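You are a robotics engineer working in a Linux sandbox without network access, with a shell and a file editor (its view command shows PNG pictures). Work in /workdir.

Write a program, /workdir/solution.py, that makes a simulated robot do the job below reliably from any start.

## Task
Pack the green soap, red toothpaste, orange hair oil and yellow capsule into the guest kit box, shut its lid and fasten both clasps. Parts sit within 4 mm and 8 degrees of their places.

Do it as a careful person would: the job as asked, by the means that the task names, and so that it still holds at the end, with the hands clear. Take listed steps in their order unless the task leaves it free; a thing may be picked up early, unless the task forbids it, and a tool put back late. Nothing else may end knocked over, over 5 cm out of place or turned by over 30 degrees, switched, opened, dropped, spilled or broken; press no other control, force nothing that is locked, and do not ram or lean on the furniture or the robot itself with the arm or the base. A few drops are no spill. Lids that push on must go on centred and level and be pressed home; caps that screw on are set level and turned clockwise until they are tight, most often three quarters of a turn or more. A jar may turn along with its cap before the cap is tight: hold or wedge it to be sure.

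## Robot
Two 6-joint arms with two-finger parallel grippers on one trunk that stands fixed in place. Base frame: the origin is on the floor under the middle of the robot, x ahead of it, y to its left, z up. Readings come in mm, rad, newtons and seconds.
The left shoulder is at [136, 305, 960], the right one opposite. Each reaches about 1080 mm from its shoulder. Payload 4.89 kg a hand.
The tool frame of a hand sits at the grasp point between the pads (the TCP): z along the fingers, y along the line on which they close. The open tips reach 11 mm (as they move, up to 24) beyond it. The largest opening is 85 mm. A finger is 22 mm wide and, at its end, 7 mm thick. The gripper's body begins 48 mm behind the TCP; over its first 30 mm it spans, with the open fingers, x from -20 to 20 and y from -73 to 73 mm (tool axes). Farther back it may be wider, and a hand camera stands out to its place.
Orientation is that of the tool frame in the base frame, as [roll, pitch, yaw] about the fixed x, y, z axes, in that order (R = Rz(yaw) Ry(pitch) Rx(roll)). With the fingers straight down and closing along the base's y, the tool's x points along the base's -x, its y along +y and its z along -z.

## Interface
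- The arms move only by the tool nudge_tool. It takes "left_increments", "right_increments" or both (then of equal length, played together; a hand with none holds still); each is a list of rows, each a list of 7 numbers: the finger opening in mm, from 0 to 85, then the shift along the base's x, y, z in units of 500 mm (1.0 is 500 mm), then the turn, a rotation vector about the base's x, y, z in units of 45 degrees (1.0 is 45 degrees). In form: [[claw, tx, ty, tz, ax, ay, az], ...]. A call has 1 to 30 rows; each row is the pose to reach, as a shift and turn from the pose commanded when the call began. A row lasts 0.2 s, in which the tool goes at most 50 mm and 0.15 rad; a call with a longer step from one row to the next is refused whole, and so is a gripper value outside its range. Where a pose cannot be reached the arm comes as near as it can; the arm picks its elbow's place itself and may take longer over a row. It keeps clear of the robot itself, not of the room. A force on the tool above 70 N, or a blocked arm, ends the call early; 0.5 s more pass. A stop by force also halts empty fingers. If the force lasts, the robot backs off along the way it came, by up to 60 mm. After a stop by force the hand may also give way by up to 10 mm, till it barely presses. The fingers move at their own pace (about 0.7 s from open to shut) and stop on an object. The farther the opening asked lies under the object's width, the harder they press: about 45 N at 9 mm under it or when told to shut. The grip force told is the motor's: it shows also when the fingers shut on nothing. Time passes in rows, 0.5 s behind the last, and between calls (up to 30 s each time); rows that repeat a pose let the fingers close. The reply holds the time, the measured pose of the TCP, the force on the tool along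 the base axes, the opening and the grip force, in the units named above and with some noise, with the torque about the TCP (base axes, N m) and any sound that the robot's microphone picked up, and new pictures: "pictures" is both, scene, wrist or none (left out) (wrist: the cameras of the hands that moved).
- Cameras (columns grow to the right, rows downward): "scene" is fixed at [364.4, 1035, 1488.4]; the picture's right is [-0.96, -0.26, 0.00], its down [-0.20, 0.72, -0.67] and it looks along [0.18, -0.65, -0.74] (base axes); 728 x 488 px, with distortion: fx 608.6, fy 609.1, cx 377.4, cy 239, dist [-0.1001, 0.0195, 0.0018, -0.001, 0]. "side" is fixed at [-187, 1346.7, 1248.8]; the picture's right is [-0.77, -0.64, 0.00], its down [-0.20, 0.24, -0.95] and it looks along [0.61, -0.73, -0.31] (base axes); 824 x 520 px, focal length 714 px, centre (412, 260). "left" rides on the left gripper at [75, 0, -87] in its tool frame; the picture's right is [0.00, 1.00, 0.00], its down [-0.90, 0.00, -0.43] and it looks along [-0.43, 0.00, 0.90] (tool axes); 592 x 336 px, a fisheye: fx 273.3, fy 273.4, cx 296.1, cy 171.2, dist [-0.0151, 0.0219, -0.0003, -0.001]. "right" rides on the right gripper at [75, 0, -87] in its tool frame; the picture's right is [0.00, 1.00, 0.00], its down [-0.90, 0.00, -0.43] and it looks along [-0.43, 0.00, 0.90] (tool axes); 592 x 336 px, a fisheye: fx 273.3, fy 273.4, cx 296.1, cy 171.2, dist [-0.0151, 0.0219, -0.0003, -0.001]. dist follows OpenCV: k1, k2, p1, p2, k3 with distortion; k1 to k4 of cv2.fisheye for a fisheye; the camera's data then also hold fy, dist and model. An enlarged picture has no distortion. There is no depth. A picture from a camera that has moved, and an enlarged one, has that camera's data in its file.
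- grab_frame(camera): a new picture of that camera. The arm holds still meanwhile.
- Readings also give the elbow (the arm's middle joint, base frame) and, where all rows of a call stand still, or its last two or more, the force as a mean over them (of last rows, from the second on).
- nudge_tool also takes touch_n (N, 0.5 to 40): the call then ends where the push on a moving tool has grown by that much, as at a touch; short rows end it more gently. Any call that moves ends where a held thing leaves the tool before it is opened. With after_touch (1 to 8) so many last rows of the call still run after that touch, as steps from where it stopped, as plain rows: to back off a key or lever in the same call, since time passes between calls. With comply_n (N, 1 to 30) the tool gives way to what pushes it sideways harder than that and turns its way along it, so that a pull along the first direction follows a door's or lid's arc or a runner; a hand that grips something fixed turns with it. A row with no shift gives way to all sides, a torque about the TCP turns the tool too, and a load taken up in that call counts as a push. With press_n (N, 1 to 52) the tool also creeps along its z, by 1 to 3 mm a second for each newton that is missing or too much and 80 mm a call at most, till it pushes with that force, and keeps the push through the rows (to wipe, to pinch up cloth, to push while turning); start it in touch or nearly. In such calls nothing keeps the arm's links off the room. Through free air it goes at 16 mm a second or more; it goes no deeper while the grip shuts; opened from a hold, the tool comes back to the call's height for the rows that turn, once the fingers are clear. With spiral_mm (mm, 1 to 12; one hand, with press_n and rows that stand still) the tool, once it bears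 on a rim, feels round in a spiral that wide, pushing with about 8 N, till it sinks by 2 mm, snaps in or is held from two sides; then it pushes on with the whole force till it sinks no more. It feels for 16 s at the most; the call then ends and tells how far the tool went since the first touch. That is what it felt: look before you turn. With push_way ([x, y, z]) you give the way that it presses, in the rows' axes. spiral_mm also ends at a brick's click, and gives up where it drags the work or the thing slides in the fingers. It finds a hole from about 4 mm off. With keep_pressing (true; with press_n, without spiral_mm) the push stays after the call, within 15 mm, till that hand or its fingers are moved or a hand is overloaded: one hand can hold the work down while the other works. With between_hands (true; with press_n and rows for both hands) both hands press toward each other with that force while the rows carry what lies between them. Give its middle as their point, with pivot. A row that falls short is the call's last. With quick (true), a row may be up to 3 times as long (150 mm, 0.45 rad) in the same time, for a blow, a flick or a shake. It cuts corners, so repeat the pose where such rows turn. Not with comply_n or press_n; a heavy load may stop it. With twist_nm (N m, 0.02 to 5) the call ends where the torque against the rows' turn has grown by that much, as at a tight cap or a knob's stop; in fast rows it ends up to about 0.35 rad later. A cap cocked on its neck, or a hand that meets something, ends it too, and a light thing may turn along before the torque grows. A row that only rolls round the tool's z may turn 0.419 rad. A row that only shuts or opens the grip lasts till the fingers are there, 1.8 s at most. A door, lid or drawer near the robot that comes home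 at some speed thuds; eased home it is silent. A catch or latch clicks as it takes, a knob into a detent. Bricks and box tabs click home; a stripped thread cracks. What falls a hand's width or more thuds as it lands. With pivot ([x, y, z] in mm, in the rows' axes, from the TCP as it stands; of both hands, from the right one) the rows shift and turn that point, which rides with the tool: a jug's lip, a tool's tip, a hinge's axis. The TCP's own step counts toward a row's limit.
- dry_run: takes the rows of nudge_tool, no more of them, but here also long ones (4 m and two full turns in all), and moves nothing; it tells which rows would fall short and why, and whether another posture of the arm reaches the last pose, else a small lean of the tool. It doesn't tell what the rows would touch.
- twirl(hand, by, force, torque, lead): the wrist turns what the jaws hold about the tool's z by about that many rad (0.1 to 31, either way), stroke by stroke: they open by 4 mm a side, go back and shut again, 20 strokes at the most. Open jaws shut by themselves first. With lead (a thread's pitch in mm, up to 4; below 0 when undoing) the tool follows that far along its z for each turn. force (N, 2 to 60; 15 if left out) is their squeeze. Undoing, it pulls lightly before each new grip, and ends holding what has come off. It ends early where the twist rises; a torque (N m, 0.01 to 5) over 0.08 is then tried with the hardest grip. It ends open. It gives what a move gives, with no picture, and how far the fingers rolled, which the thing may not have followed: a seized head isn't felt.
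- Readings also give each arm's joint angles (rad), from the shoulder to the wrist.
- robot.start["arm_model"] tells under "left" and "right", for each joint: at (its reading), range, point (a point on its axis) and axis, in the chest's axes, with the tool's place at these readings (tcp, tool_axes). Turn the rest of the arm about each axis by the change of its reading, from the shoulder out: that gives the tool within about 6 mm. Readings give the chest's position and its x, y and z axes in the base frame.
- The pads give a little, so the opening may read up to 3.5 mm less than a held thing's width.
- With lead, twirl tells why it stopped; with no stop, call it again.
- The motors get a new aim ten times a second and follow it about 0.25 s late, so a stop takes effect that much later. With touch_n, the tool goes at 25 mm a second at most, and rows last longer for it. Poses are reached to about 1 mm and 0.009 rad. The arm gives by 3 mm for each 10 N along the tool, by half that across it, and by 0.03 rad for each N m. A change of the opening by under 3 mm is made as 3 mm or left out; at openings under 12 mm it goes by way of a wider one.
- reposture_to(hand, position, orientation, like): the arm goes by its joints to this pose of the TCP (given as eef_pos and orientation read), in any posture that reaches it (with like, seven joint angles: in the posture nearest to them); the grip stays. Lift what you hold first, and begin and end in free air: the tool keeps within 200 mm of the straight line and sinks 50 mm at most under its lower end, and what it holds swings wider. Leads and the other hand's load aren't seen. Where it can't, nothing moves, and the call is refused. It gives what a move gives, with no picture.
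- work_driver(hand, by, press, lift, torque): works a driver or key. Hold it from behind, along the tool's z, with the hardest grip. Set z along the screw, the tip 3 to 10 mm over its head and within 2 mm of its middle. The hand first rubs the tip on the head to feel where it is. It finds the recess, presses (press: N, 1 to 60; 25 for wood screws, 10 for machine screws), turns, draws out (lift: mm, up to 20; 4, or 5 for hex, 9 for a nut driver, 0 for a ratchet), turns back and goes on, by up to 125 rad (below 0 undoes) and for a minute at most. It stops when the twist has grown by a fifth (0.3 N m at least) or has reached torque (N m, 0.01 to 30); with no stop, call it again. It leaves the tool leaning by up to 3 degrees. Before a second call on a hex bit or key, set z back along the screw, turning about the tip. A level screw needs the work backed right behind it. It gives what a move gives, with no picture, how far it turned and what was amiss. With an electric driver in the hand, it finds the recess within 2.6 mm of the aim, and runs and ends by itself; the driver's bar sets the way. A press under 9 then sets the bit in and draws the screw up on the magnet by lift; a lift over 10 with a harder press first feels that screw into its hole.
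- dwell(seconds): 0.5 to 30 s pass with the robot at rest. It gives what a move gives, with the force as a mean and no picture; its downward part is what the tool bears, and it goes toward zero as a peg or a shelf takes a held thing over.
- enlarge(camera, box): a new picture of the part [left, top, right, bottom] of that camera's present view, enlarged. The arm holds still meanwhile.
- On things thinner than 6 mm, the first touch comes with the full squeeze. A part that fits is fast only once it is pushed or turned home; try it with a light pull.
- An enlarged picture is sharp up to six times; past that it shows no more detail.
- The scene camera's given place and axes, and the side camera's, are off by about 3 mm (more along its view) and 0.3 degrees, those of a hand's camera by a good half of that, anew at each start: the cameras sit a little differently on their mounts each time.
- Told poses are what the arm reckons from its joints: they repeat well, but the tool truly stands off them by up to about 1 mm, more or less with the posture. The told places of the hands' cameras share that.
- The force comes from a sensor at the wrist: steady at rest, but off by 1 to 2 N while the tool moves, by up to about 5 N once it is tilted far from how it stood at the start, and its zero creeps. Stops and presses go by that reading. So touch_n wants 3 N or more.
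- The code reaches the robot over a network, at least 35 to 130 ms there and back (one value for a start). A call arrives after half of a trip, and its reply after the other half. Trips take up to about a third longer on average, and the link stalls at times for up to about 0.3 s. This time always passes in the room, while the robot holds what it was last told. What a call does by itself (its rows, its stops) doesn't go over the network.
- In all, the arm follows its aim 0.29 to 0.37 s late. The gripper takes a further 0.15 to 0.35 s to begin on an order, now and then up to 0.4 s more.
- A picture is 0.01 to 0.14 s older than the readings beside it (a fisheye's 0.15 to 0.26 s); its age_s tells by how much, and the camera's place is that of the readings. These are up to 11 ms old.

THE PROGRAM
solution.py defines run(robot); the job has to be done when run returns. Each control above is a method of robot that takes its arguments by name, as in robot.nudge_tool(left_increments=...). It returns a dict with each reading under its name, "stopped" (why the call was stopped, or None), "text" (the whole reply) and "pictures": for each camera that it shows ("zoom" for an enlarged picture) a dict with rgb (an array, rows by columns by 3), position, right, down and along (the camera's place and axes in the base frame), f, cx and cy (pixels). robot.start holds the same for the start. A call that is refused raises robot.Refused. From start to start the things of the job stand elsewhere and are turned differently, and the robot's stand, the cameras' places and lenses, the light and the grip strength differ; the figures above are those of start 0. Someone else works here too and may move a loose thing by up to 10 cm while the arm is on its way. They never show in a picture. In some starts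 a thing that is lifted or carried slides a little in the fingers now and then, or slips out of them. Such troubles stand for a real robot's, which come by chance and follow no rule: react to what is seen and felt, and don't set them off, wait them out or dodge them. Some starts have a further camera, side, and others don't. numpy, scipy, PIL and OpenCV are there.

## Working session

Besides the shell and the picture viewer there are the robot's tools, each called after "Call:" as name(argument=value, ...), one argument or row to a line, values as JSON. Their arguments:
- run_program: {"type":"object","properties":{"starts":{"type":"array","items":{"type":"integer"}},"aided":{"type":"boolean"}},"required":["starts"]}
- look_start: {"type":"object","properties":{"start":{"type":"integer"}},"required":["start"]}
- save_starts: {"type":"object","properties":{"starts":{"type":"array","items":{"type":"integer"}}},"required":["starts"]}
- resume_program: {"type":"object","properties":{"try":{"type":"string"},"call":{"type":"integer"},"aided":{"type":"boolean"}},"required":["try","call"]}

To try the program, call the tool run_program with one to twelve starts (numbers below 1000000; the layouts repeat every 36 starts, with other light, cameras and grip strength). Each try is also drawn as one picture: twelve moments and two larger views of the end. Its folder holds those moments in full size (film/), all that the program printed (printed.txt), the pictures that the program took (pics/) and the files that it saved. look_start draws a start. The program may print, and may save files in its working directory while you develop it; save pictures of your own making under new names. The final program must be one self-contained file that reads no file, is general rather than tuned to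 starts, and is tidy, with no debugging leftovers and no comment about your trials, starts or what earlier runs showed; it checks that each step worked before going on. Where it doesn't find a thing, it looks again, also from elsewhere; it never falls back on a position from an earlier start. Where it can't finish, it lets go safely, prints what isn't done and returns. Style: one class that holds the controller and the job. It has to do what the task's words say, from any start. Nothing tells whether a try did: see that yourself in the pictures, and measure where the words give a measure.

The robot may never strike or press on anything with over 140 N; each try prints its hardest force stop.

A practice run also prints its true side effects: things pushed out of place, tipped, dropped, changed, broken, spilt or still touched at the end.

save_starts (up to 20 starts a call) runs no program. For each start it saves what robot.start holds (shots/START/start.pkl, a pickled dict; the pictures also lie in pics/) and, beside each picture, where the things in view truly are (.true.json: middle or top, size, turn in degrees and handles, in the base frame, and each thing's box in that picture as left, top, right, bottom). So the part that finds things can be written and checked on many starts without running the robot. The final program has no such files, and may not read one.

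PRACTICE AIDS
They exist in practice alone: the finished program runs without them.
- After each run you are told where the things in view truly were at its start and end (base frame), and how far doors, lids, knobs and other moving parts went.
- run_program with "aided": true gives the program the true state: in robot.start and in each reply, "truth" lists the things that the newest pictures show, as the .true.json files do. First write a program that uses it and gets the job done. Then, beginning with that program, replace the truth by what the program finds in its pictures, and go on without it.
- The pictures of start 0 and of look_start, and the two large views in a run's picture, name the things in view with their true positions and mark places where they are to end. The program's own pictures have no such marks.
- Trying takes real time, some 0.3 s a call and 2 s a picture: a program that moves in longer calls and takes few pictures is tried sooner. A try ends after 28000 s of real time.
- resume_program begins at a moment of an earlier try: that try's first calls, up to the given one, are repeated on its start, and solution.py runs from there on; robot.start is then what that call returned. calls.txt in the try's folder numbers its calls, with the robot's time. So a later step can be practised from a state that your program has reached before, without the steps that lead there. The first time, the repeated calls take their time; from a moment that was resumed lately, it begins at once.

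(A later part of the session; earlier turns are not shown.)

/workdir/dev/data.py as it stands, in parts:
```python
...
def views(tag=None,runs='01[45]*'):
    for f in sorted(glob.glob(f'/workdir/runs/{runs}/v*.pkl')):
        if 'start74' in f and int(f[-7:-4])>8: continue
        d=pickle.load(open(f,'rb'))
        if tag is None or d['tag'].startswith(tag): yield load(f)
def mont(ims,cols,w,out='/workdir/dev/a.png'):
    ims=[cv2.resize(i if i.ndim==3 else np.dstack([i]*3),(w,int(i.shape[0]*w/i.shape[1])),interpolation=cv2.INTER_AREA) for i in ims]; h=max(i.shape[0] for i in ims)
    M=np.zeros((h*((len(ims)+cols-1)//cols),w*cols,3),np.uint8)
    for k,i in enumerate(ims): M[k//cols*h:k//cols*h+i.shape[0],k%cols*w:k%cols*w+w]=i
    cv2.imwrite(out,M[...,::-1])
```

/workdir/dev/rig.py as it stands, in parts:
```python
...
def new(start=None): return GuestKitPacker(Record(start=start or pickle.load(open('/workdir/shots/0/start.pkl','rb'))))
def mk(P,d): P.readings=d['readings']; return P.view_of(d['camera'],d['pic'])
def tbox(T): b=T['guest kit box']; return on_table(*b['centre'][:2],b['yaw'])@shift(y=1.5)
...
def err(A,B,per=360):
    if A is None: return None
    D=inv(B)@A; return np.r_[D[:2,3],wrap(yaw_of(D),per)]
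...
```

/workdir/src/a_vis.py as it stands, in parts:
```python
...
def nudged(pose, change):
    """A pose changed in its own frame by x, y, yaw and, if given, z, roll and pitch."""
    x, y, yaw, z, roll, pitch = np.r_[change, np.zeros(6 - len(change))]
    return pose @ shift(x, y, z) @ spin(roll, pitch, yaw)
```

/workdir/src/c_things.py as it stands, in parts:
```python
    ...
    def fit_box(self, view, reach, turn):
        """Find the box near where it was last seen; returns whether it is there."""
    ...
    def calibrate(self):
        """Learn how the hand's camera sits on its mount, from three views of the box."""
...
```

```bash
cd /workdir && cat src/d_job.py
```

```text
    # The hand's poses at the box, in its frame; each function gives the ways to choose from

    def swing_ways(self, clasp, start, end, fold):
        """The lid is moved by a clasp pinched edge to edge.

        Up to half open the hand stays nearly upright and the clasp turns on its pin.
        Beyond that the hand turns with the lid and just lifts the box, which would tip otherwise.
        """
        upper = clasp == CLASPS[1]
        slope = np.radians(fold - 90 + start)
        outward = np.array([0, -np.cos(slope), np.sin(slope)])
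        ways = []
        for extra, flip in product((0, 8, -8) if upper else (0,), (90, -90)):
            def hand(angle):
                return spin(x=105 + extra - angle if upper else 5 - angle / 6.5) @ spin(z=flip) @ DOWN
            pinch = 16 * outward + 4 * hand(start)[:3, 2] if slope < 0.6 else 9 * outward
            grasp = shift(*pinch @ hand(start)[:3, :3] - (0, 0, tip_reach(11)))
            poses = []
            for part in np.sin(np.linspace(0, np.pi / 2, 30)):
                angle = start + (end - start) * part
                lift = upper * (2 if end > start else 1) * min(1, 6 * part, 5.7 - 6 * part)
                poses.append(shift(*apply(lid_pose(angle), (clasp, -48, 37)) + (0, 0, lift)) @ hand(angle) @ grasp)
            ways.append(np.array(poses))
        return ways

    def fasten_ways(self, clasp):
        """One fingertip rests on the lid while the other stands before the clasp."""
        pose = shift(clasp, 4, LID_TOP) @ spin(x=20) @ DOWN @ shift(0, -69 / 2, -tip_reach(69))
        return [np.array([shift(z=55) @ pose, pose]) @ spin(z=flip) for flip in (0, 180)]

    def push_ways(self, start):
        """The capsule is pushed into its corner, cradled between the edges of the two fingers."""
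        place = np.array(ITEMS["capsule"].place[:2])
        way = unit(place - start)
        heading = np.degrees(np.arctan2(way[1], way[0]))
        spots = [(*start - 37 * way, 50), (*start - 37 * way, 8), (*place - 28 * way, 8)]
        return [np.array([shift(*spot) @ spin(z=heading + flip) @ DOWN @ shift(z=-tip_reach(22)) for spot in spots])
                for flip in (0, 180)]

    def grasp(self, name, heading, along=0.0, pitch=0.0, roll=0.0):
        """The tool's pose in the frame of an item that it holds."""
        item = ITEMS[name]
        height = item.tips + 11 * np.sin(np.radians(abs(pitch))) * (item.tips < 8)
        return (spin(z=heading) @ shift(along, 0, height) @ spin(y=pitch) @ spin(x=roll) @ DOWN
                @ shift(z=-tip_reach(item.jaws[2])))

    def release_poses(self, name):
        """The item's poses in the box as it is let go; only the bottle has a right way round."""
        item = ITEMS[name]
        return [shift(*item.release) @ spin(z=item.heading + flip) for flip in ((0,) if name == "hair oil" else (0, 180))]

    def headings(self, name):
        return range(0, 360, 30 if name == "capsule" else 180)

    def packing_grasp(self, name, pose, box, lid):
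        """The best upright grasp that leads straight into the box: (room, grasp, release pose)."""
        width = ITEMS[name].jaws[0]
        fixed = self.fixed_blocks(self.packer)
        blocks = fixed + self.box_blocks(box, lid) + self.item_blocks(name)
        pairs = list(product([self.grasp(name, heading) for heading in self.headings(name)], self.release_poses(name)))
        takes = np.array([pose @ grasp for grasp, _ in pairs])
        gives = np.array([box @ release @ grasp for grasp, release in pairs])
        rooms = np.min([self.room(lift @ poses, width, near, self.packer)
                        for lift in (shift(), shift(z=50)) for poses, near in ((takes, blocks), (gives, fixed))], axis=0)
        turns = abs(self.posture(self.packer, takes).roll - self.posture(self.packer, gives).roll)
        best = np.argmax(np.minimum(rooms, 10) - turns / 100)
        return (rooms[best], *pairs[best])

    def work_room(self, hand, box, ways):
        """The room of this hand in the tightest of its tasks at a box that stands there."""
        blocks = self.fixed_blocks(hand)
        least = np.inf
        for options in ways:
            least = min(least, self.roomiest([box @ poses for poses in options], 50, blocks, hand)[1])
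            if least < 0:
                break
        return least

    def choose_station(self):
        """Choose the hand that packs, and the nearest place for the box where it has room to."""
        ways = [self.fasten_ways(clasp) for clasp in CLASPS]
        ways += [self.swing_ways(CLASPS[1], HALF_OPEN, OPEN + 4, 95), self.swing_ways(CLASPS[0], 0, HALF_OPEN, 95),
                 self.push_ways(np.array(ITEMS["capsule"].release[:2]))]
        ways += [[np.array([shift(z=z) @ self.release_poses(name)[0] @ self.grasp(name, flip) for z in (0, 60)])
                  for flip in (0, 180)] for name in ITEMS]
        spots = np.array([self.box[:2, 3]] + [pose[:2, 3] for pose in self.items.values()])
        drawback = {hand: 60 * (norm(spots - self.shoulder[hand][:2], axis=1) > 940).sum() + 40 * (hand != self.packer)
                    for hand in HANDS}
        inland = self.inland()
        outline = list(product((-76, 76), (-70, 50), (0,)))
        for hand, distance in sorted(product(HANDS, (0, 15, 30, 45, 70, 100, 130, 160, 200)),
                                     key=lambda option: drawback[option[0]] + option[1]):
            stations = [shift(*distance * spin(z=angle)[:3, 0]) @ self.box for angle in range(0, 360, 20)]
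            stations = [box for box in stations if inland[self.cell(box[:2, 3])] > 85
                        and apply(inv(self.leaflet) @ box, outline)[:, 1].max() < -15] if distance else [self.box]
            rooms = [self.work_room(hand, box, ways) for box in stations]
            if rooms and max(rooms) > (7 if distance else 3):
                self.packer = hand
                return stations[np.argmax(rooms)]
        raise RuntimeError("the box is out of reach")

    # Handling things

    def take(self, name, plan):
        """Pick an item up by the grasp that plan() gives for the place where it is last seen."""
        approach, squeeze, expected, _ = ITEMS[name].jaws
        for _ in range(4):
            self.travel(shift(z=50) @ self.items[name] @ plan(), approach)
            if not self.see_item(name):
                self.search_item(name)
                continue
            grasp = plan()
            target = self.items[name] @ grasp
            offset, rotation = between(self.tool(), target)
            if norm(offset[:2]) < 15 and norm(rotation) < 20:
                break
        else:
            raise RuntimeError(f"the {name} is not where it was seen")
        self.move(shift(z=45) @ target, shift(z=28) @ target, step=20)
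        self.lower(target)
        self.jaws(squeeze)
        if abs(self.width() - expected) > 3.5:
            self.jaws(approach)
            raise RuntimeError(f"the fingers did not get the {name}")
        self.held = Record(name=name, pose=inv(grasp))
        self.rise(max(5, TABLE + CARRY - self.items[name][2, 3]))

    def set_down(self, pose):
        """Lower the held item to a pose, let it go and draw the fingers out."""
        name = self.held.name
        self.lower(pose @ inv(self.held.pose), slack=3)
        self.jaws(ITEMS[name].jaws[3])
        self.items[name], self.held = pose, None
        self.rise(50)

    def loose_grasps(self, name):
        """Grasps that serve to move an item about the table, the plainest first."""
        options = product(self.headings(name), (0,) if name == "capsule" else (0, -14, 14),
                          (0, -10, 10, -20, 20), (0, -6, 6))
        return [self.grasp(name, *option) for option in sorted(options, key=lambda option: norm(option[1:]))]

    def relocate(self, name, station):
        """Move an item to a free spot from which it can be packed."""
        width = ITEMS[name].jaws[0]
        grasps = np.array(self.loose_grasps(name))

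        def rooms(hand):
            blocks = self.fixed_blocks(hand) + self.box_blocks(self.box, self.lid) + self.item_blocks(name)
            return np.min([self.room(shift(z=z) @ self.items[name] @ grasps, width, blocks, hand) for z in (0, 50)], 0)

        def plan():
            if rooms(self.hand).max() < -3:
                raise RuntimeError(f"the fingers have no room at the {name}")
            return grasps[np.argmax(np.minimum(rooms(self.hand), 6))]

        self.use(max(HANDS, key=lambda hand: min(rooms(hand).max(), 3) + (hand == self.packer)))
        self.take(name, plan)
        self.put_aside(station)

    def put_aside(self, station):
        """Set the held item down on the nearest spot that is clear of the work at the box."""
        name, grasp = self.held.name, inv(self.held.pose)
        here = self.tool() @ self.held.pose
        front = apply(station, (0, -60, 0))[:2]
        inland = self.inland()
        spots = [here[:2, 3] + step for step in product(range(-400, 401, 25), repeat=2)]
        spots = [(spot, turn) for spot in spots if inland[self.cell(spot)] > 75 for turn in (0, 50, -50)]
        spots.sort(key=lambda spot: norm(spot[0] - here[:2, 3]) + 0.7 * norm(spot[0] - front) + abs(spot[1]))
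        poses = np.array([on_table(*spot, yaw_of(here) + turn) for spot, turn in spots])
        blocks = self.all_blocks(name) + self.track_blocks(station)
        rooms = np.min([self.room(shift(z=z) @ poses @ grasp, ITEMS[name].jaws[0], blocks, load=self.held)
                        for z in (0, 50)], axis=0)
        for pose in poses[rooms > 18]:
            if self.packing_grasp(name, pose, station, OPEN)[0] > 9:
                self.travel(shift(z=CARRY) @ pose @ grasp)
                self.set_down(pose)
                return
        raise RuntimeError(f"there is no free spot for the {name}")

    def track_blocks(self, station):
        """The ground that the box covers on its way to its station."""
        offset = station[:3, 3] - self.box[:3, 3]
        return [(shift(*offset * part) @ self.box, (-76, -52, 0), (76, 50, 42)) for part in np.linspace(0, 1, 6)]

    def drag(self, spot, offset, width, turn=0.0):
        """Press both fingertips lightly on a surface and slide it; they stand along the x axis of spot."""
        end = shift(*offset) @ spot @ spin(z=turn)
        ways = [np.array([shift(z=35) @ spot, spot, end]) @ spin(z=flip) @ spin(y=pitch) @ DOWN
                @ shift(z=-tip_reach(width)) for pitch in (0, 12, -12) for flip in (90, -90)]
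        index, room = self.roomiest(ways, width, self.fixed_blocks())
        if room < -4:
            raise RuntimeError("there is no room to slide it")
        above, start, end = ways[index]
        self.travel(above, width)
        self.lower(shift(z=6) @ start)
        if not self.feel(shift(z=-5) @ start, 1, 3):
            raise RuntimeError("the fingertips found nothing to slide")
        pressed = shift(z=-1.5) @ self.tool()
        self.move(pressed, end @ inv(start) @ pressed, step=max(1, min(8, norm(offset) / 6)), turn=1.5, hold=1)
        self.rise(40)

    def slide_box(self, station):
        """Slide the shut box to another place on the table."""
        for _ in range(3):
            before = self.box[:2, 3]
            if norm(station[:2, 3] - before) < 5:
                return
            self.drag(self.box @ shift(0, 8, LID_TOP), station[:2, 3] - before, 70)
            self.set_box(shift(*station[:2, 3] - before) @ self.box)
            self.inspect_box()
            self.slid += self.box[:2, 3] - before
        raise RuntimeError("the box does not slide")

    def approach_box(self, pose, width):
        """Go to a pose in the box's frame, and see from there that the box has not moved."""
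        for _ in range(4):
            self.travel(self.box @ pose, width)
            if not self.see_box():
                self.inspect_box()
            elif norm(between(self.tool(), self.box @ pose)[0]) < 6:
                return
        raise RuntimeError("the box is not where it was seen")

    def swing(self, clasp, end):
        """Take the lid by a clasp and swing it to an angle."""
        start, upper = self.lid, clasp == CLASPS[1]
        poses = self.choose(self.swing_ways(clasp, start, end, self.folds[clasp]), 30, "swing the lid")
        self.approach_box(shift(z=45) @ poses[0], 30)
        poses = self.box @ poses
        self.move(shift(z=35) @ poses[0], poses[0], step=12)
        self.jaws(7 if upper else 11)
        if not 11.8 < self.width() < 15:
            raise RuntimeError("the fingers did not get the clasp")
        self.move(*poses[1:])
        self.lid = end
        if not upper:
            self.folds[clasp] = np.clip(self.folds[clasp] - (end - start) * 5.5 / 6.5, 25, 95)
        self.jaws(30)
        self.rise(45)
        self.inspect_box()

    def pack(self, name):
        """Carry an item from the table into the box."""
        chosen = Record()

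        def plan():
            room, grasp, chosen.release = self.packing_grasp(name, self.items[name], self.box, self.lid)
            if room < 0:
                raise RuntimeError(f"the {name} has to be moved first")
            return grasp

        if self.packing_grasp(name, self.items[name], self.box, self.lid)[0] < 0:
            self.relocate(name, self.box)
            self.use(self.packer)
        self.take(name, plan)
        hover = shift(z=CARRY - chosen.release[2, 3]) @ chosen.release
        self.approach_box(hover @ inv(self.held.pose), None)
        self.see_held()
        self.move(self.box @ hover @ inv(self.held.pose), hold=1)
        self.set_down(self.box @ chosen.release)

    def error(self, name):
        """How far an item lies from its place, in the box's axes, and how far it is turned."""
        pose = inv(self.box) @ self.items[name]
        turn = 0 if name == "capsule" else wrap(yaw_of(pose), 360 / len(self.release_poses(name)))
        return pose[:3, 3] - ITEMS[name].place, turn

    def in_place(self, name, slack):
        offset, turn = self.error(name)
        return norm(offset) < slack and np.hypot(turn, tilt_of(self.items[name])) < 2 * slack

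    def in_box(self, name):
        return (abs(apply(inv(self.box), self.items[name][:3, 3])[:2]) < (76, 48)).all()

    def adjust(self, name):
        """Bring an item that lies in the box to its place."""
        offset, turn = self.error(name)
        if name == "capsule" and offset[:2].max() < 0.5:
            poses = self.choose(self.push_ways(offset[:2] + ITEMS[name].place[:2]), 22, "push the capsule")
            self.approach_box(poses[0], 22)
            above, start, end = self.box @ poses
            self.move(above)
            self.lower(start)
            self.move(end, step=3, hold=1)
            self.move(shift(*4 * unit(start[:3, 3] - end[:3, 3])) @ end)
            self.rise(45)
        else:
            length, _, height = ITEMS[name].size
            spot = self.items[name] @ shift(-15 * (name == "hair oil"), 0, height)
            self.drag(spot, -self.box[:2, :2] @ offset[:2], 36 if length > 60 else 0, -turn)
        self.items[name] = shift(*-self.box[:3, :3] @ offset) @ self.items[name] @ spin(z=-turn)

    def fasten(self, clasp):
        """Press the lid home with one finger and snap the clasp shut with the other."""
        above, pose = self.choose(self.fasten_ways(clasp), 69, "fasten the clasp")
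        self.approach_box(above, 69)
        pose = self.box @ pose
        self.move(self.box @ above, shift(z=29) @ pose)
        self.move(shift(z=5) @ pose, step=3)
        if not self.feel(shift(z=-6) @ pose, 1, 4):
            raise RuntimeError("the finger did not find the lid")
        touching = self.tool()
        self.follow([shift(z=-7.5) @ touching], step=1, hold=2)
        for width, inward in ((63, 2.6), (59, 1.7)):
            self.follow([shift(*inward * self.box[:3, 1]) @ self.tool()], grip=width, step=1, hold=3)
            clicked = "click" in self.readings["text"]
            if clicked:
                break
        self.follow([shift(z=3) @ touching], grip=70, hold=2)
        self.rise(55)
        self.folds[clasp] = 0.0 if clicked else 30.0

    # The job

    def prepare(self):
        """Put the box where a hand can work at it, and clear what it or its lid would block."""
        self.choose_station()
        self.use(self.packer)
        self.calibrate()
        station = self.choose_station()
        for name in ITEMS:
            length, breadth, _ = ITEMS[name].size
            outline = list(product(np.linspace(-length / 2, length / 2, 7), (-breadth / 2, breadth / 2), (5,)))
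            points = [(apply(inv(pose) @ self.items[name], outline), np.array(low), np.array(high))
                      for pose, low, high in self.track_blocks(station)[1:]]
            in_track = any(((local > low - 10) & (local < high + 10)).all(1).any() for local, low, high in points)
            if in_track or self.packing_grasp(name, self.items[name], station, OPEN + 3)[0] < 4:
                self.relocate(name, station)
        self.use(self.packer)
        self.calibrate()
        self.slide_box(station)

    def open_lid(self):
        for _ in range(5):
            if self.lid > OPEN - 5:
                return
            self.swing(*((CLASPS[0], HALF_OPEN) if self.lid < HALF_OPEN - 10 else (CLASPS[1], OPEN)))
        raise RuntimeError("the lid does not open")

    def fill(self):
        """Pack the items in order, and look after each move at all that lie in the box."""
        moves = dict.fromkeys(ITEMS, 0)
        while True:
            self.open_lid()
            last = max([0] + [index for index, name in enumerate(ITEMS) if self.in_box(name)])
            amiss = [name for index, name in enumerate(ITEMS)
                     if not self.in_place(name, 2.0 if index >= last and moves[name] < 4 else 3.4)]
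            self.undone = [f"packing the {name}" for name in amiss] + self.undone[-2:]
            if not amiss:
                return
            name = amiss[0]
            moves[name] += 1
            if moves[name] > 6:
                raise RuntimeError(f"the {name} does not go into its place")
            (self.adjust if self.in_box(name) else self.pack)(name)
            self.inspect_box()

    def shut_lid(self):
        for _ in range(5):
            if self.lid < 8:
                self.undone.remove("shutting the lid")
                return
            self.swing(*((CLASPS[1], HALF_OPEN) if self.lid > HALF_OPEN + 12 else (CLASPS[0], 0.0)))
        raise RuntimeError("the lid does not shut")

    def fasten_clasps(self):
        for clasp in CLASPS:
            if self.folds[clasp] > 12:
                self.fasten(clasp)
        self.inspect_clasps()
        if max(self.folds.values()) > 12:
            raise RuntimeError("a clasp is still open")
        self.undone.remove("fastening the clasps")

    def restore_box(self):
        if norm(self.slid) > 20:
            self.slide_box(shift(*-self.slid) @ self.box)

    def let_go(self):
        """After a mishap: set down what is still held, open the fingers and draw them clear."""
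        if self.held:
            name = self.held.name
            below = self.tool() @ self.held.pose
            self.items[name] = on_table(*below[:2, 3], yaw_of(below))
            if self.width() > ITEMS[name].jaws[1] + 1:
                try:
                    self.rise(max(1, TABLE + CARRY - below[2, 3]))
                    return self.put_aside(self.box)
                except RuntimeError:
                    below = self.tool() @ self.held.pose
                    self.follow([shift(z=TABLE - below[2, 3]) @ self.tool()], step=5, touch_n=4)
            self.held = None
        self.jaws(min(85, self.width() + 8))
        self.follow([shift(z=np.clip(TABLE + CRUISE - self.tool()[2, 3], 0, 60)) @ self.tool()], step=15)

    def attempt(self, stage, tries):
        """Carry out a stage; after a mishap let go, look again and take it up from what is seen."""
        for count in range(tries):
            try:
                if count and stage != self.survey:
                    self.review()
                return stage()
            except (RuntimeError, self.robot.Refused) as trouble:
                print(f"{stage.__name__}: {trouble}")
                self.let_go()
        raise RuntimeError(f"{stage.__name__} failed {tries} times")

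    def run(self):
        try:
            for self.hand in reversed(HANDS):
                self.park()
            for stage, tries in ((self.survey, 2), (self.prepare, 6), (self.open_lid, 4), (self.fill, 10),
                                 (self.shut_lid, 4), (self.fasten_clasps, 5), (self.restore_box, 2)):
                self.attempt(stage, tries)
        except (RuntimeError, self.robot.Refused) as trouble:
            print(f"Stopped: {trouble}.")
        try:
            self.park()
        except (RuntimeError, self.robot.Refused) as trouble:
            print(f"The hand stays over the table: {trouble}.")
        print("Not done: " + ", ".join(self.undone) + "." if self.undone else "The guest kit is packed and fastened.")


def run(robot):
    GuestKitPacker(robot).run()
```

```bash
cd /workdir && cat src/c_stub.py && cat dev/tail_truth.py dev/ed.py dev/data.py dev/rig.py dev/t1.py dev/lg.sh && ls runs
```

```text
    # Seeing (stub on truth)
    def camera_pose(self, picture):
        pose = shift(*picture["position"])
        pose[:3, :3] = np.transpose([picture["right"], picture["down"], picture["along"]])
        return pose

    def cell(self, spot):
        return int(np.clip(spot[1] / 10 + 120, 0, 239)), int(np.clip(spot[0] / 10, 0, 139))

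    def inland(self):
        return 10 * ndimage.distance_transform_edt(self.table_map)

    def shot(self, camera, points=None, tag=''):
        lens = self.cameras[camera]
        size = np.array(lens["rgb"].shape[1::-1])
        low, high = np.zeros(2), size
        if points is not None:
            pose = self.tool(camera) @ self.mount[camera] if camera in HANDS else self.camera_pose(lens)
            local = apply(inv(pose), points)
            angle = np.arctan2(norm(local[:, :2], axis=1), local[:, 2])
            radius = np.minimum(angle, 0.9) if camera in HANDS else np.tan(np.minimum(angle, 1.2))
            pixels = unit(local[:, :2]) * radius[:, None] * lens["f"] + (lens["cx"], lens["cy"])
            low = np.clip(pixels.min(0), 0, size - 60)
            high = np.clip(pixels.max(0), low + 60, size)
        r = self.robot.enlarge(camera=camera, box=[int(v) for v in (*low, *high)])
        self.T.update({t['name']: t for t in r.get('truth') or []})
        import pickle
        self.count += 1
        p = dict(r['pictures']['zoom']); p['rgb'] = cv2.imencode('.png', p['rgb'])[1]
        pickle.dump(dict(tag=tag, camera=camera, pic=p, truth=dict(self.T), seen=[t['name'] for t in r.get('truth') or []], held=self.held and (self.held.name, self.held.pose), box=(low, high),
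                         readings={k: v for k, v in self.readings.items() if k not in ('pictures', 'truth')}), open(f'v{self.count:03d}.pkl', 'wb'))
        T = self.T
        for k, n in zip(ITEMS, ('yellow coffee capsule', 'green wrapped soap', 'red toothpaste carton', 'orange hair oil bottle')):
            if n in T: self.items[k] = shift(z=max(0, T[n]['foot_top_z'][0] - TABLE)) @ on_table(*T[n]['centre'][:2], T[n]['yaw'] * (k != 'capsule'))
        if 'guest kit box' in T: self.box = on_table(*T['guest kit box']['centre'][:2], T['guest kit box']['yaw']) @ shift(y=1.5)
        if 'guest box lid' in T: self.lid = T['guest box lid']['now']
        log('  pic', self.count, tag, 'box', self.box[:2, 3].round(), round(yaw_of(self.box)), T['guest kit box'].get('tilt'), 'lid', self.lid, [T.get(c, {}).get('now') for c in ('right clasp', 'left clasp')],
            {k: (self.error(k)[0].round(1).tolist(), round(self.error(k)[1])) if self.in_box(k) else self.items[k][:2, 3].tolist() for k in self.items})

    def survey(self):
        self.T = {t['name']: t for t in self.robot.start['truth']}; self.count = 0
        self.shot('scene', tag='scene')
        if 'side' in self.cameras: self.shot('side', tag='side')
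        self.shot('left', tag='park'); self.shot('right', tag='park')
        t = self.T.get('leaflet') or dict(centre=[810, 470], yaw=-90)
        self.leaflet = on_table(*t['centre'][:2], t['yaw']) @ shift(y=-96.5)
        y, x = np.mgrid[:240, :140]
        l = apply(inv(self.leaflet), np.stack([x * 10 + 5, y * 10 - 1195, x * 0], -1))
        self.table_map = (l[..., 1] > -380) & (l[..., 1] < 200) & (l[..., 0] < 300) & (l[..., 0] > -800)

    def set_box(self, box): self.box = box

    def box_points(self, m=12):
        c = np.array(list(product((-76 - m, 76 + m), (-70 - m, 48 + m), (0, 42))))
        return apply(self.box, np.vstack([c * (1, .75, 1), apply(lid_pose(self.lid), c[c[:, 2] > 0])]))

    def see_item(self, name):
        l, b, h = ITEMS[name].size
        self.shot(self.hand, apply(self.items[name], list(product((-l / 2 - 30, l / 2 + 30), (-b / 2 - 30, b / 2 + 30), (0, h)))), 'item ' + name); return True

    def see_box(self):
        self.shot(self.hand, self.box_points(), 'box'); return True

    def see_held(self): pass

    def look_at(self, spot, heading=None, height=CRUISE, grip=None):
        if heading is None: heading = yaw_of(self.tool() @ DOWN)
        side = np.cross(unit((spot - self.shoulder[self.hand]) * (1, 1, 0)), (0, 0, 1))
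        poses = [shift(*spot[:2], TABLE) @ spin(*side * lean) @ spin(z=heading + turn) @ shift(20, 0, height) @ DOWN
                 for turn in (0, 30, -30, 60, -60, 90, -90, 135, -135, 180) for lean in (0, 8, -8, 16, 25)]
        rooms = self.room(poses, 85, self.all_blocks(), load=self.held)
        self.travel(poses[np.argmax(np.minimum(rooms, 10))], grip)

    def inspect_box(self):
        now = yaw_of(self.tool() @ DOWN)
        self.look_at(self.box[:3, 3], now, grip=None if self.held else 85)
        self.shot(self.hand, self.box_points(25), 'inspect')

    def calibrate(self):
        if self.hand in self.mount_error: return
        self.mount_error[self.hand] = 1
        az = self.posture(self.hand, np.array([self.box @ DOWN])).azimuth[0]
        for turn, height in ((0, 230), (90, 130), (-90, 160)):
            self.look_at(self.box[:3, 3], az + turn, height, 85); self.shot(self.hand, self.box_points(25), 'calib')

    def inspect_clasps(self):
        self.look_at(apply(self.box, (0, -50, 0)), None, 130, 85)
        self.shot(self.hand, apply(self.box, list(product((-80, 80), (-75, 0), (0, 42)))), 'clasps')
        self.folds = {42.: self.T['right clasp']['now'], -42.: self.T['left clasp']['now']}

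    def review(self):
        self.inspect_box(); self.shot('scene', tag='scene2')



import time as _t
np.set_printoptions(precision=1, suppress=True, linewidth=200)
_f = []
def log(*a):
    if not _f: _f.append(open('log.txt', 'w', buffering=1))
    print(*a, file=_f[0])
def _wrap(name):
    fn = getattr(GuestKitPacker, name)
    def w(self, *a, **k):
        if name not in ('follow',): log(name, [x for x in a if isinstance(x, (str, float, int))], self.hand, 't', self.readings['time'])
        try: r = fn(self, *a, **k)
        except RuntimeError as e: log('  !!', name, e); raise
        if name == 'choose_station': log('  station', self.packer, (r - self.box)[:2, 3])
        if name == 'follow':
            x = [l[:90] for l in self.readings['text'].split('\n') if l.startswith(('heard', 'stopped'))]
            e = between(self.tool(), a[0][-1])
            F = np.array(self.readings[self.hand + '_ft_force'])
            if x or norm(e[0]) > 1.5 or norm(F) > 6: log('    ', self.readings['time'], 'err', e[0], 'F', F, 'w', self.width(), x)
        return r
    w.__name__ = name
    setattr(GuestKitPacker, name, w)
for _n in 'follow choose_station relocate slide_box swing pack adjust fasten let_go put_aside'.split(): _wrap(_n)
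def sub(f,a,b,n=1):
    f='/workdir/src/'+f+'.py' if '/' not in f else f
    s=open(f).read(); assert s.count(a)>=1,('missing',a[:60]); assert n==0 or s.count(a)==n,('many',s.count(a),a[:60]); open(f,'w').write(s.replace(a,b))
def fn(f,name,text):
    "replace a whole method"
    import re
    f='/workdir/src/'+f+'.py'; s=open(f).read(); a=s.index(f'    def {name}(')
    m=re.search(r'\n    (def |# [A-Z])|\n\ndef |\Z',s[a+10:]); b=a+10+m.start()
    open(f,'w').write(s[:a]+(text.strip('\n')+'\n' if text else '')+s[b+(0 if text else 1):])
import pickle,glob,cv2,numpy as np
def load(f):
    d=pickle.load(open(f,'rb')); d['pic']['rgb']=cv2.imdecode(d['pic']['rgb'],1); d['file']=f; return d
def views(tag=None,runs='01[45]*'):
    for f in sorted(glob.glob(f'/workdir/runs/{runs}/v*.pkl')):
        if 'start74' in f and int(f[-7:-4])>8: continue
        d=pickle.load(open(f,'rb'))
        if tag is None or d['tag'].startswith(tag): yield load(f)
def mont(ims,cols,w,out='/workdir/dev/a.png'):
    ims=[cv2.resize(i if i.ndim==3 else np.dstack([i]*3),(w,int(i.shape[0]*w/i.shape[1])),interpolation=cv2.INTER_AREA) for i in ims]; h=max(i.shape[0] for i in ims)
    M=np.zeros((h*((len(ims)+cols-1)//cols),w*cols,3),np.uint8)
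    for k,i in enumerate(ims): M[k//cols*h:k//cols*h+i.shape[0],k%cols*w:k%cols*w+w]=i
    cv2.imwrite(out,M[...,::-1])
import sys,time; sys.path.insert(0,'/workdir/dev')
from data import *
exec(''.join(open(f'/workdir/src/{n}.py').read() for n in 'a_head a_vis b_motion c_see c_fit c_things d_job'.split()))
np.set_printoptions(precision=1,suppress=True,linewidth=200)
N=dict(zip(ITEMS,('yellow coffee capsule','green wrapped soap','red toothpaste carton','orange hair oil bottle')))
def new(start=None): return GuestKitPacker(Record(start=start or pickle.load(open('/workdir/shots/0/start.pkl','rb'))))
def mk(P,d): P.readings=d['readings']; return P.view_of(d['camera'],d['pic'])
def tbox(T): b=T['guest kit box']; return on_table(*b['centre'][:2],b['yaw'])@shift(y=1.5)
def titem(T,k): t=T[N[k]]; return shift(z=t['foot_top_z'][0]-740)@on_table(*t['centre'][:2],t['yaw'])
def tleaf(T): t=T['leaflet']; return on_table(*t['centre'][:2],t['yaw'])@shift(y=-103)
def err(A,B,per=360):
    if A is None: return None
    D=inv(B)@A; return np.r_[D[:2,3],wrap(yaw_of(D),per)]
PER={'capsule':1e-6,'soap':180,'toothpaste':180,'hair oil':360}
from rig import *
from list import truth
def test(tag,P,v,T):
    t=time.time(); S=[]; bp=P.best_pose
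    def rec(*a): r=bp(*a); S.append(round(r[1],2)); return r
    P.best_pose=rec
    P.find_leaflet(v); o=f'{tag} L{S[-1:] and S[-1]}'
    if P.leaflet is None: print(o,'NO LEAFLET'); return
    if 'leaflet' in T: o+=f' {err(P.leaflet,tleaf(T)).round()}'
    P.map_table(v); e=err(P.find_box(v),tbox(T)); o+=f' B{S[-1]}'+('' if e is not None and norm(e)<25 else f' BAD {e}')
    for k in ITEMS:
        e=err(P.find_item(v,k),titem(T,k),PER[k]); o+=f' {k[0]}{S[-1]}'+('' if e is not None and norm(e)<25 else f' BAD {e}')
    print(o,f'{time.time()-t:.0f}s',flush=True); M.append((P.table_map[::-1,::-1].T*200).astype(np.uint8))
M=[]
for s in range(36):
    st=pickle.load(open(f'/workdir/shots/{s}/start.pkl','rb')); P=new(st); p=dict(st['pictures']['scene'])
    K=np.array([[p['f'],0,p['cx']],[0,p['fy'],p['cy']],[0,0,1]]); p['rgb']=cv2.undistort(p['rgb'],K,p['dist'])
    test(s,P,P.view_of('scene',p),truth(s))
for d in views('scene'):
    if d['tag']=='scene': P=new(); test(d['file'][-11:-9],P,mk(P,d),d['truth'])
mont(M,10,130)
#!/bin/bash
sed 's/the force on the tool changed by as much as was asked.*/touch/; s/(left hand)//; s/(right hand)//; s/; the commanded pose.*//; s/stopped in //; s/\.0\b//g; s/'"'"'//g' $1/log.txt
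002_start1
004_start0
005_start0
006_start3
007_start34
008_start34
009_start2
010_start38
011_start10
011_start14
011_start3
011_start38
011_start4
011_start59
011_start63
011_start9
012_start38
012_start4
013_start6
014_start37
014_start42
014_start47
014_start48
015_start41
015_start43
015_start49
015_start51
015_start52
015_start53
015_start56
015_start74
```

View /workdir/start0/pics/000_scene.png

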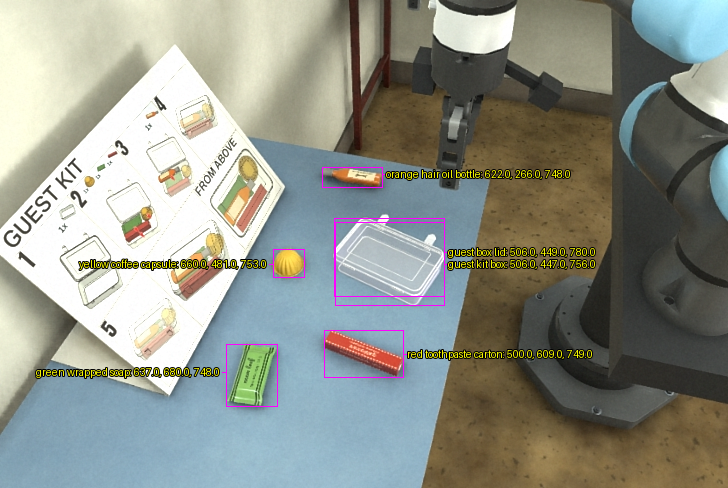

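View /workdir/dev/a.png

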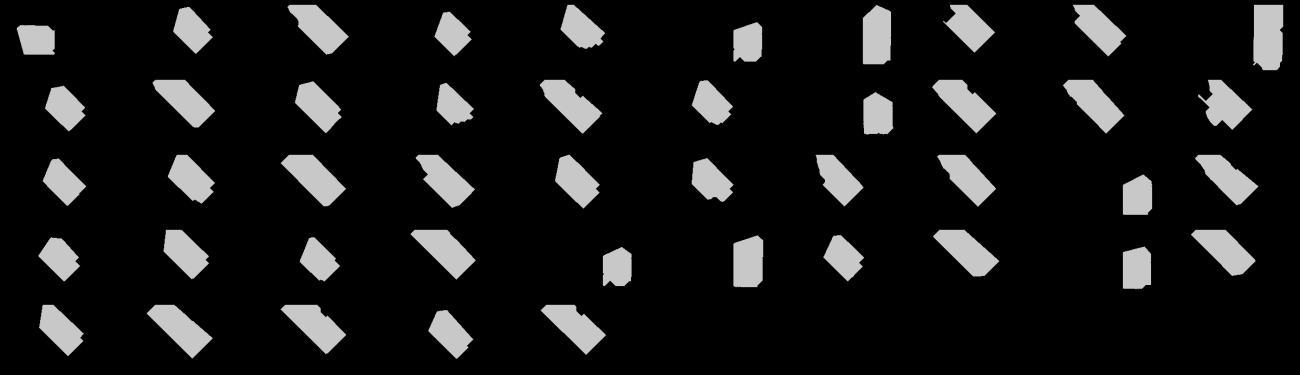

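```bash
cd /workdir && cat > dev/t2.py <<'EOF'
from rig import *
import collections
C=collections.Counter()
ims=[]
for d in views(None,'014_start37'):
    C[d['tag']]+=1
    P=new(); v=mk(P,d)
    im=d['pic']['rgb'].copy()
    cs,_=cv2.findContours((v.free==0).astype(np.uint8),cv2.RETR_LIST,cv2.CHAIN_APPROX_SIMPLE)
    cv2.drawContours(im,cs,-1,(255,0,255),2)
    cv2.putText(im,d['file'][-7:-4]+d['tag'],(5,30),0,1,(255,255,0),2)
    ims.append(im)
print(C,len(ims),[i.shape for i in ims][:8])
mont(ims,8,240)
EOF
python dev/t2.py
```

```text
Counter({'box': 12, 'inspect': 11, 'calib': 3, 'park': 2, 'item hair oil': 2, 'clasps': 2, 'scene': 1, 'side': 1, 'item capsule': 1, 'item soap': 1, 'item toothpaste': 1, 'scene2': 1}) 38 [(485, 728, 3), (520, 824, 3), (592, 592, 3), (592, 592, 3), (592, 592, 3), (592, 592, 3), (592, 592, 3), (592, 592, 3)]
```

View /workdir/dev/a.png

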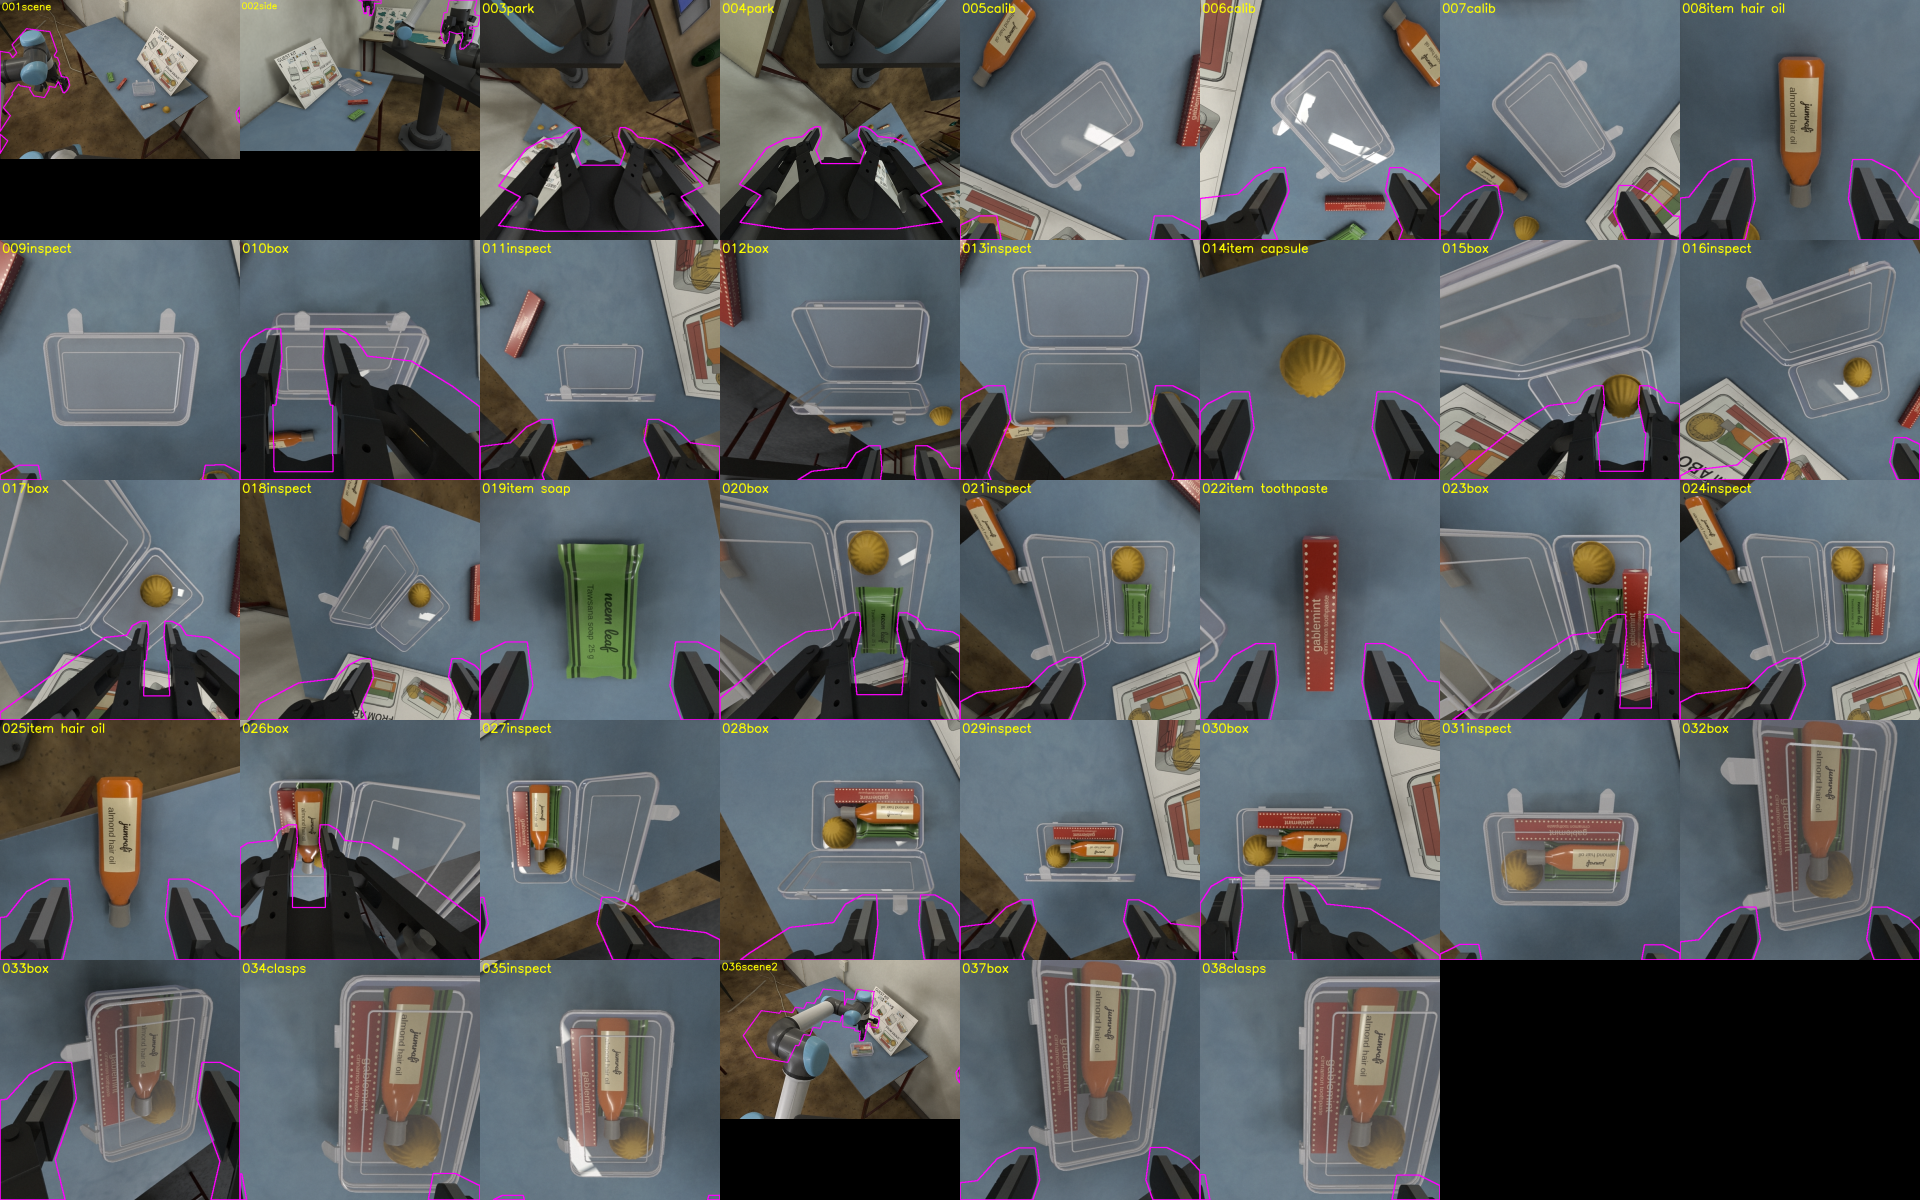

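```bash
cd /workdir && cat > dev/t3.py <<'EOF'
from rig import *
import sys
rng=np.random.default_rng(0)
def calib(run):
    P=new(); V=list(views('calib',run)); out={}
    for i in range(0,len(V),3):
        ds=V[i:i+3]; P.hand=ds[0]['camera']; P.lid=0
        B=tbox(ds[0]['truth']); P.box=nudged(B,rng.normal(size=3)*(8,8,2))
        it=iter(ds)
        def vb(*a):
            d=next(it); v=mk(P,d); ok=P.fit_box(v,28,9)
            if not ok: print('   fit_box failed',d['file'])
            return v
        P.view_box=vb
        f=P.fit; R=[]
        P.fit=lambda *a,**k:(R.append(f(*a,**k)),R[-1])[1]
        try: P.calibrate()
        except RuntimeError as e: print(e)
        P.fit=f
        print(run,P.hand,'share',[round(r.share,2) for r in R],'state',R[-1].state[3:].round(2).tolist(),'doubt',R[-1].doubt.round(2).tolist(),'err',err(P.box,B))
    return P.mount_error
if __name__=='__main__':
    out={}
    for r in sorted(glob.glob('/workdir/runs/01[45]*')):
        run=r.split('/')[-1]; out[run]=calib(run)
    pickle.dump(out,open('/workdir/dev/cal.pkl','wb'))
EOF
time python dev/t3.py
```

```text
014_start37 left share [np.float64(0.85), np.float64(0.62), np.float64(0.64), np.float64(0.85)] state [0.02, -0.89, -0.03, 1.83, -0.11, -0.08] doubt [0.09, 0.08, 0.5, 0.62, 0.44, 0.45, 0.24, 0.1, 0.23] err [ 0.6 -0.2 -0.1]
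014_start42 right share [np.float64(0.62), np.float64(0.98), np.float64(0.98), np.float64(0.86)] state [0.18, 0.22, 0.08, 0.31, -0.04, 0.16] doubt [0.09, 0.07, 0.5, 0.64, 0.42, 0.45, 0.25, 0.1, 0.23] err [-0.2 -0.1  0.1]
014_start47 right share [np.float64(0.5), np.float64(0.49), np.float64(0.63), np.float64(0.88)] state [-0.4, -0.83, -0.0, 2.96, 0.01, -0.02] doubt [0.11, 0.07, 0.5, 0.67, 0.4, 0.45, 0.25, 0.09, 0.23] err [-1.2  0.3 -0.8]
014_start48 left share [np.float64(0.46), np.float64(0.82), np.float64(0.83), np.float64(0.73)] state [0.95, -0.07, -0.07, -0.85, -0.0, -0.12] doubt [0.09, 0.08, 0.51, 0.65, 0.58, 0.45, 0.26, 0.13, 0.23] err [-0.1  0.1  0.3]
015_start41 left share [np.float64(0.81), np.float64(0.4), np.float64(0.64), np.float64(0.74)] state [2.31, 0.52, -0.02, 2.16, -0.01, 0.02] doubt [0.11, 0.08, 0.51, 0.73, 0.36, 0.45, 0.27, 0.09, 0.24] err [ 0.7  0.5 -0. ]
015_start43 right share [np.float64(0.88), np.float64(0.92), np.float64(0.8), np.float64(0.88)] state [2.76, 0.5, -0.08, 0.92, -0.12, -0.1] doubt [0.1, 0.08, 0.5, 0.66, 0.47, 0.45, 0.25, 0.11, 0.23] err [0.4 0.6 0. ]
015_start49 left share [np.float64(0.59), np.float64(0.87), np.float64(0.97), np.float64(0.8)] state [0.42, 1.49, 0.05, 1.83, -0.18, 0.12] doubt [0.1, 0.07, 0.51, 0.65, 0.44, 0.45, 0.27, 0.1, 0.23] err [-0.7  0.1 -0.7]
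015_start51 left share [np.float64(0.76), np.float64(0.66), np.float64(0.94), np.float64(0.91)] state [1.77, 2.53, -0.02, 2.76, 0.17, -0.06] doubt [0.09, 0.07, 0.5, 0.57, 0.45, 0.45, 0.24, 0.1, 0.22] err [-0.2  1.   0.1]
015_start52 left share [np.float64(0.66), np.float64(0.63), np.float64(0.77), np.float64(0.82)] state [2.36, 2.14, -0.0, -0.74, 0.06, 0.05] doubt [0.1, 0.07, 0.51, 0.62, 0.5, 0.45, 0.24, 0.11, 0.23] err [-0.   1.4  0. ]
015_start53 left share [np.float64(0.7), np.float64(0.69), np.float64(0.89), np.float64(0.88)] state [-0.04, 0.36, -0.12, 1.86, 0.01, -0.29] doubt [0.1, 0.07, 0.5, 0.64, 0.43, 0.45, 0.24, 0.1, 0.23] err [ 1.   0.1 -0.1]
015_start56 left share [np.float64(0.39), np.float64(0.58), np.float64(0.6), np.float64(0.76)] state [-0.76, -0.19, -0.06, -3.15, 0.03, -0.17] doubt [0.09, 0.08, 0.51, 0.66, 0.6, 0.45, 0.26, 0.14, 0.23] err [0.3 0.  0. ]
015_start74 left share [np.float64(0.64), np.float64(0.93), np.float64(0.68), np.float64(0.76)] state [-0.01, 2.33, 0.03, 1.57, -0.04, 0.09] doubt [0.09, 0.08, 0.51, 0.63, 0.42, 0.45, 0.26, 0.1, 0.23] err [-0.1 -0.4  0.3]
real	0m7.166s
user	0m6.959s
sys	0m0.297s
```

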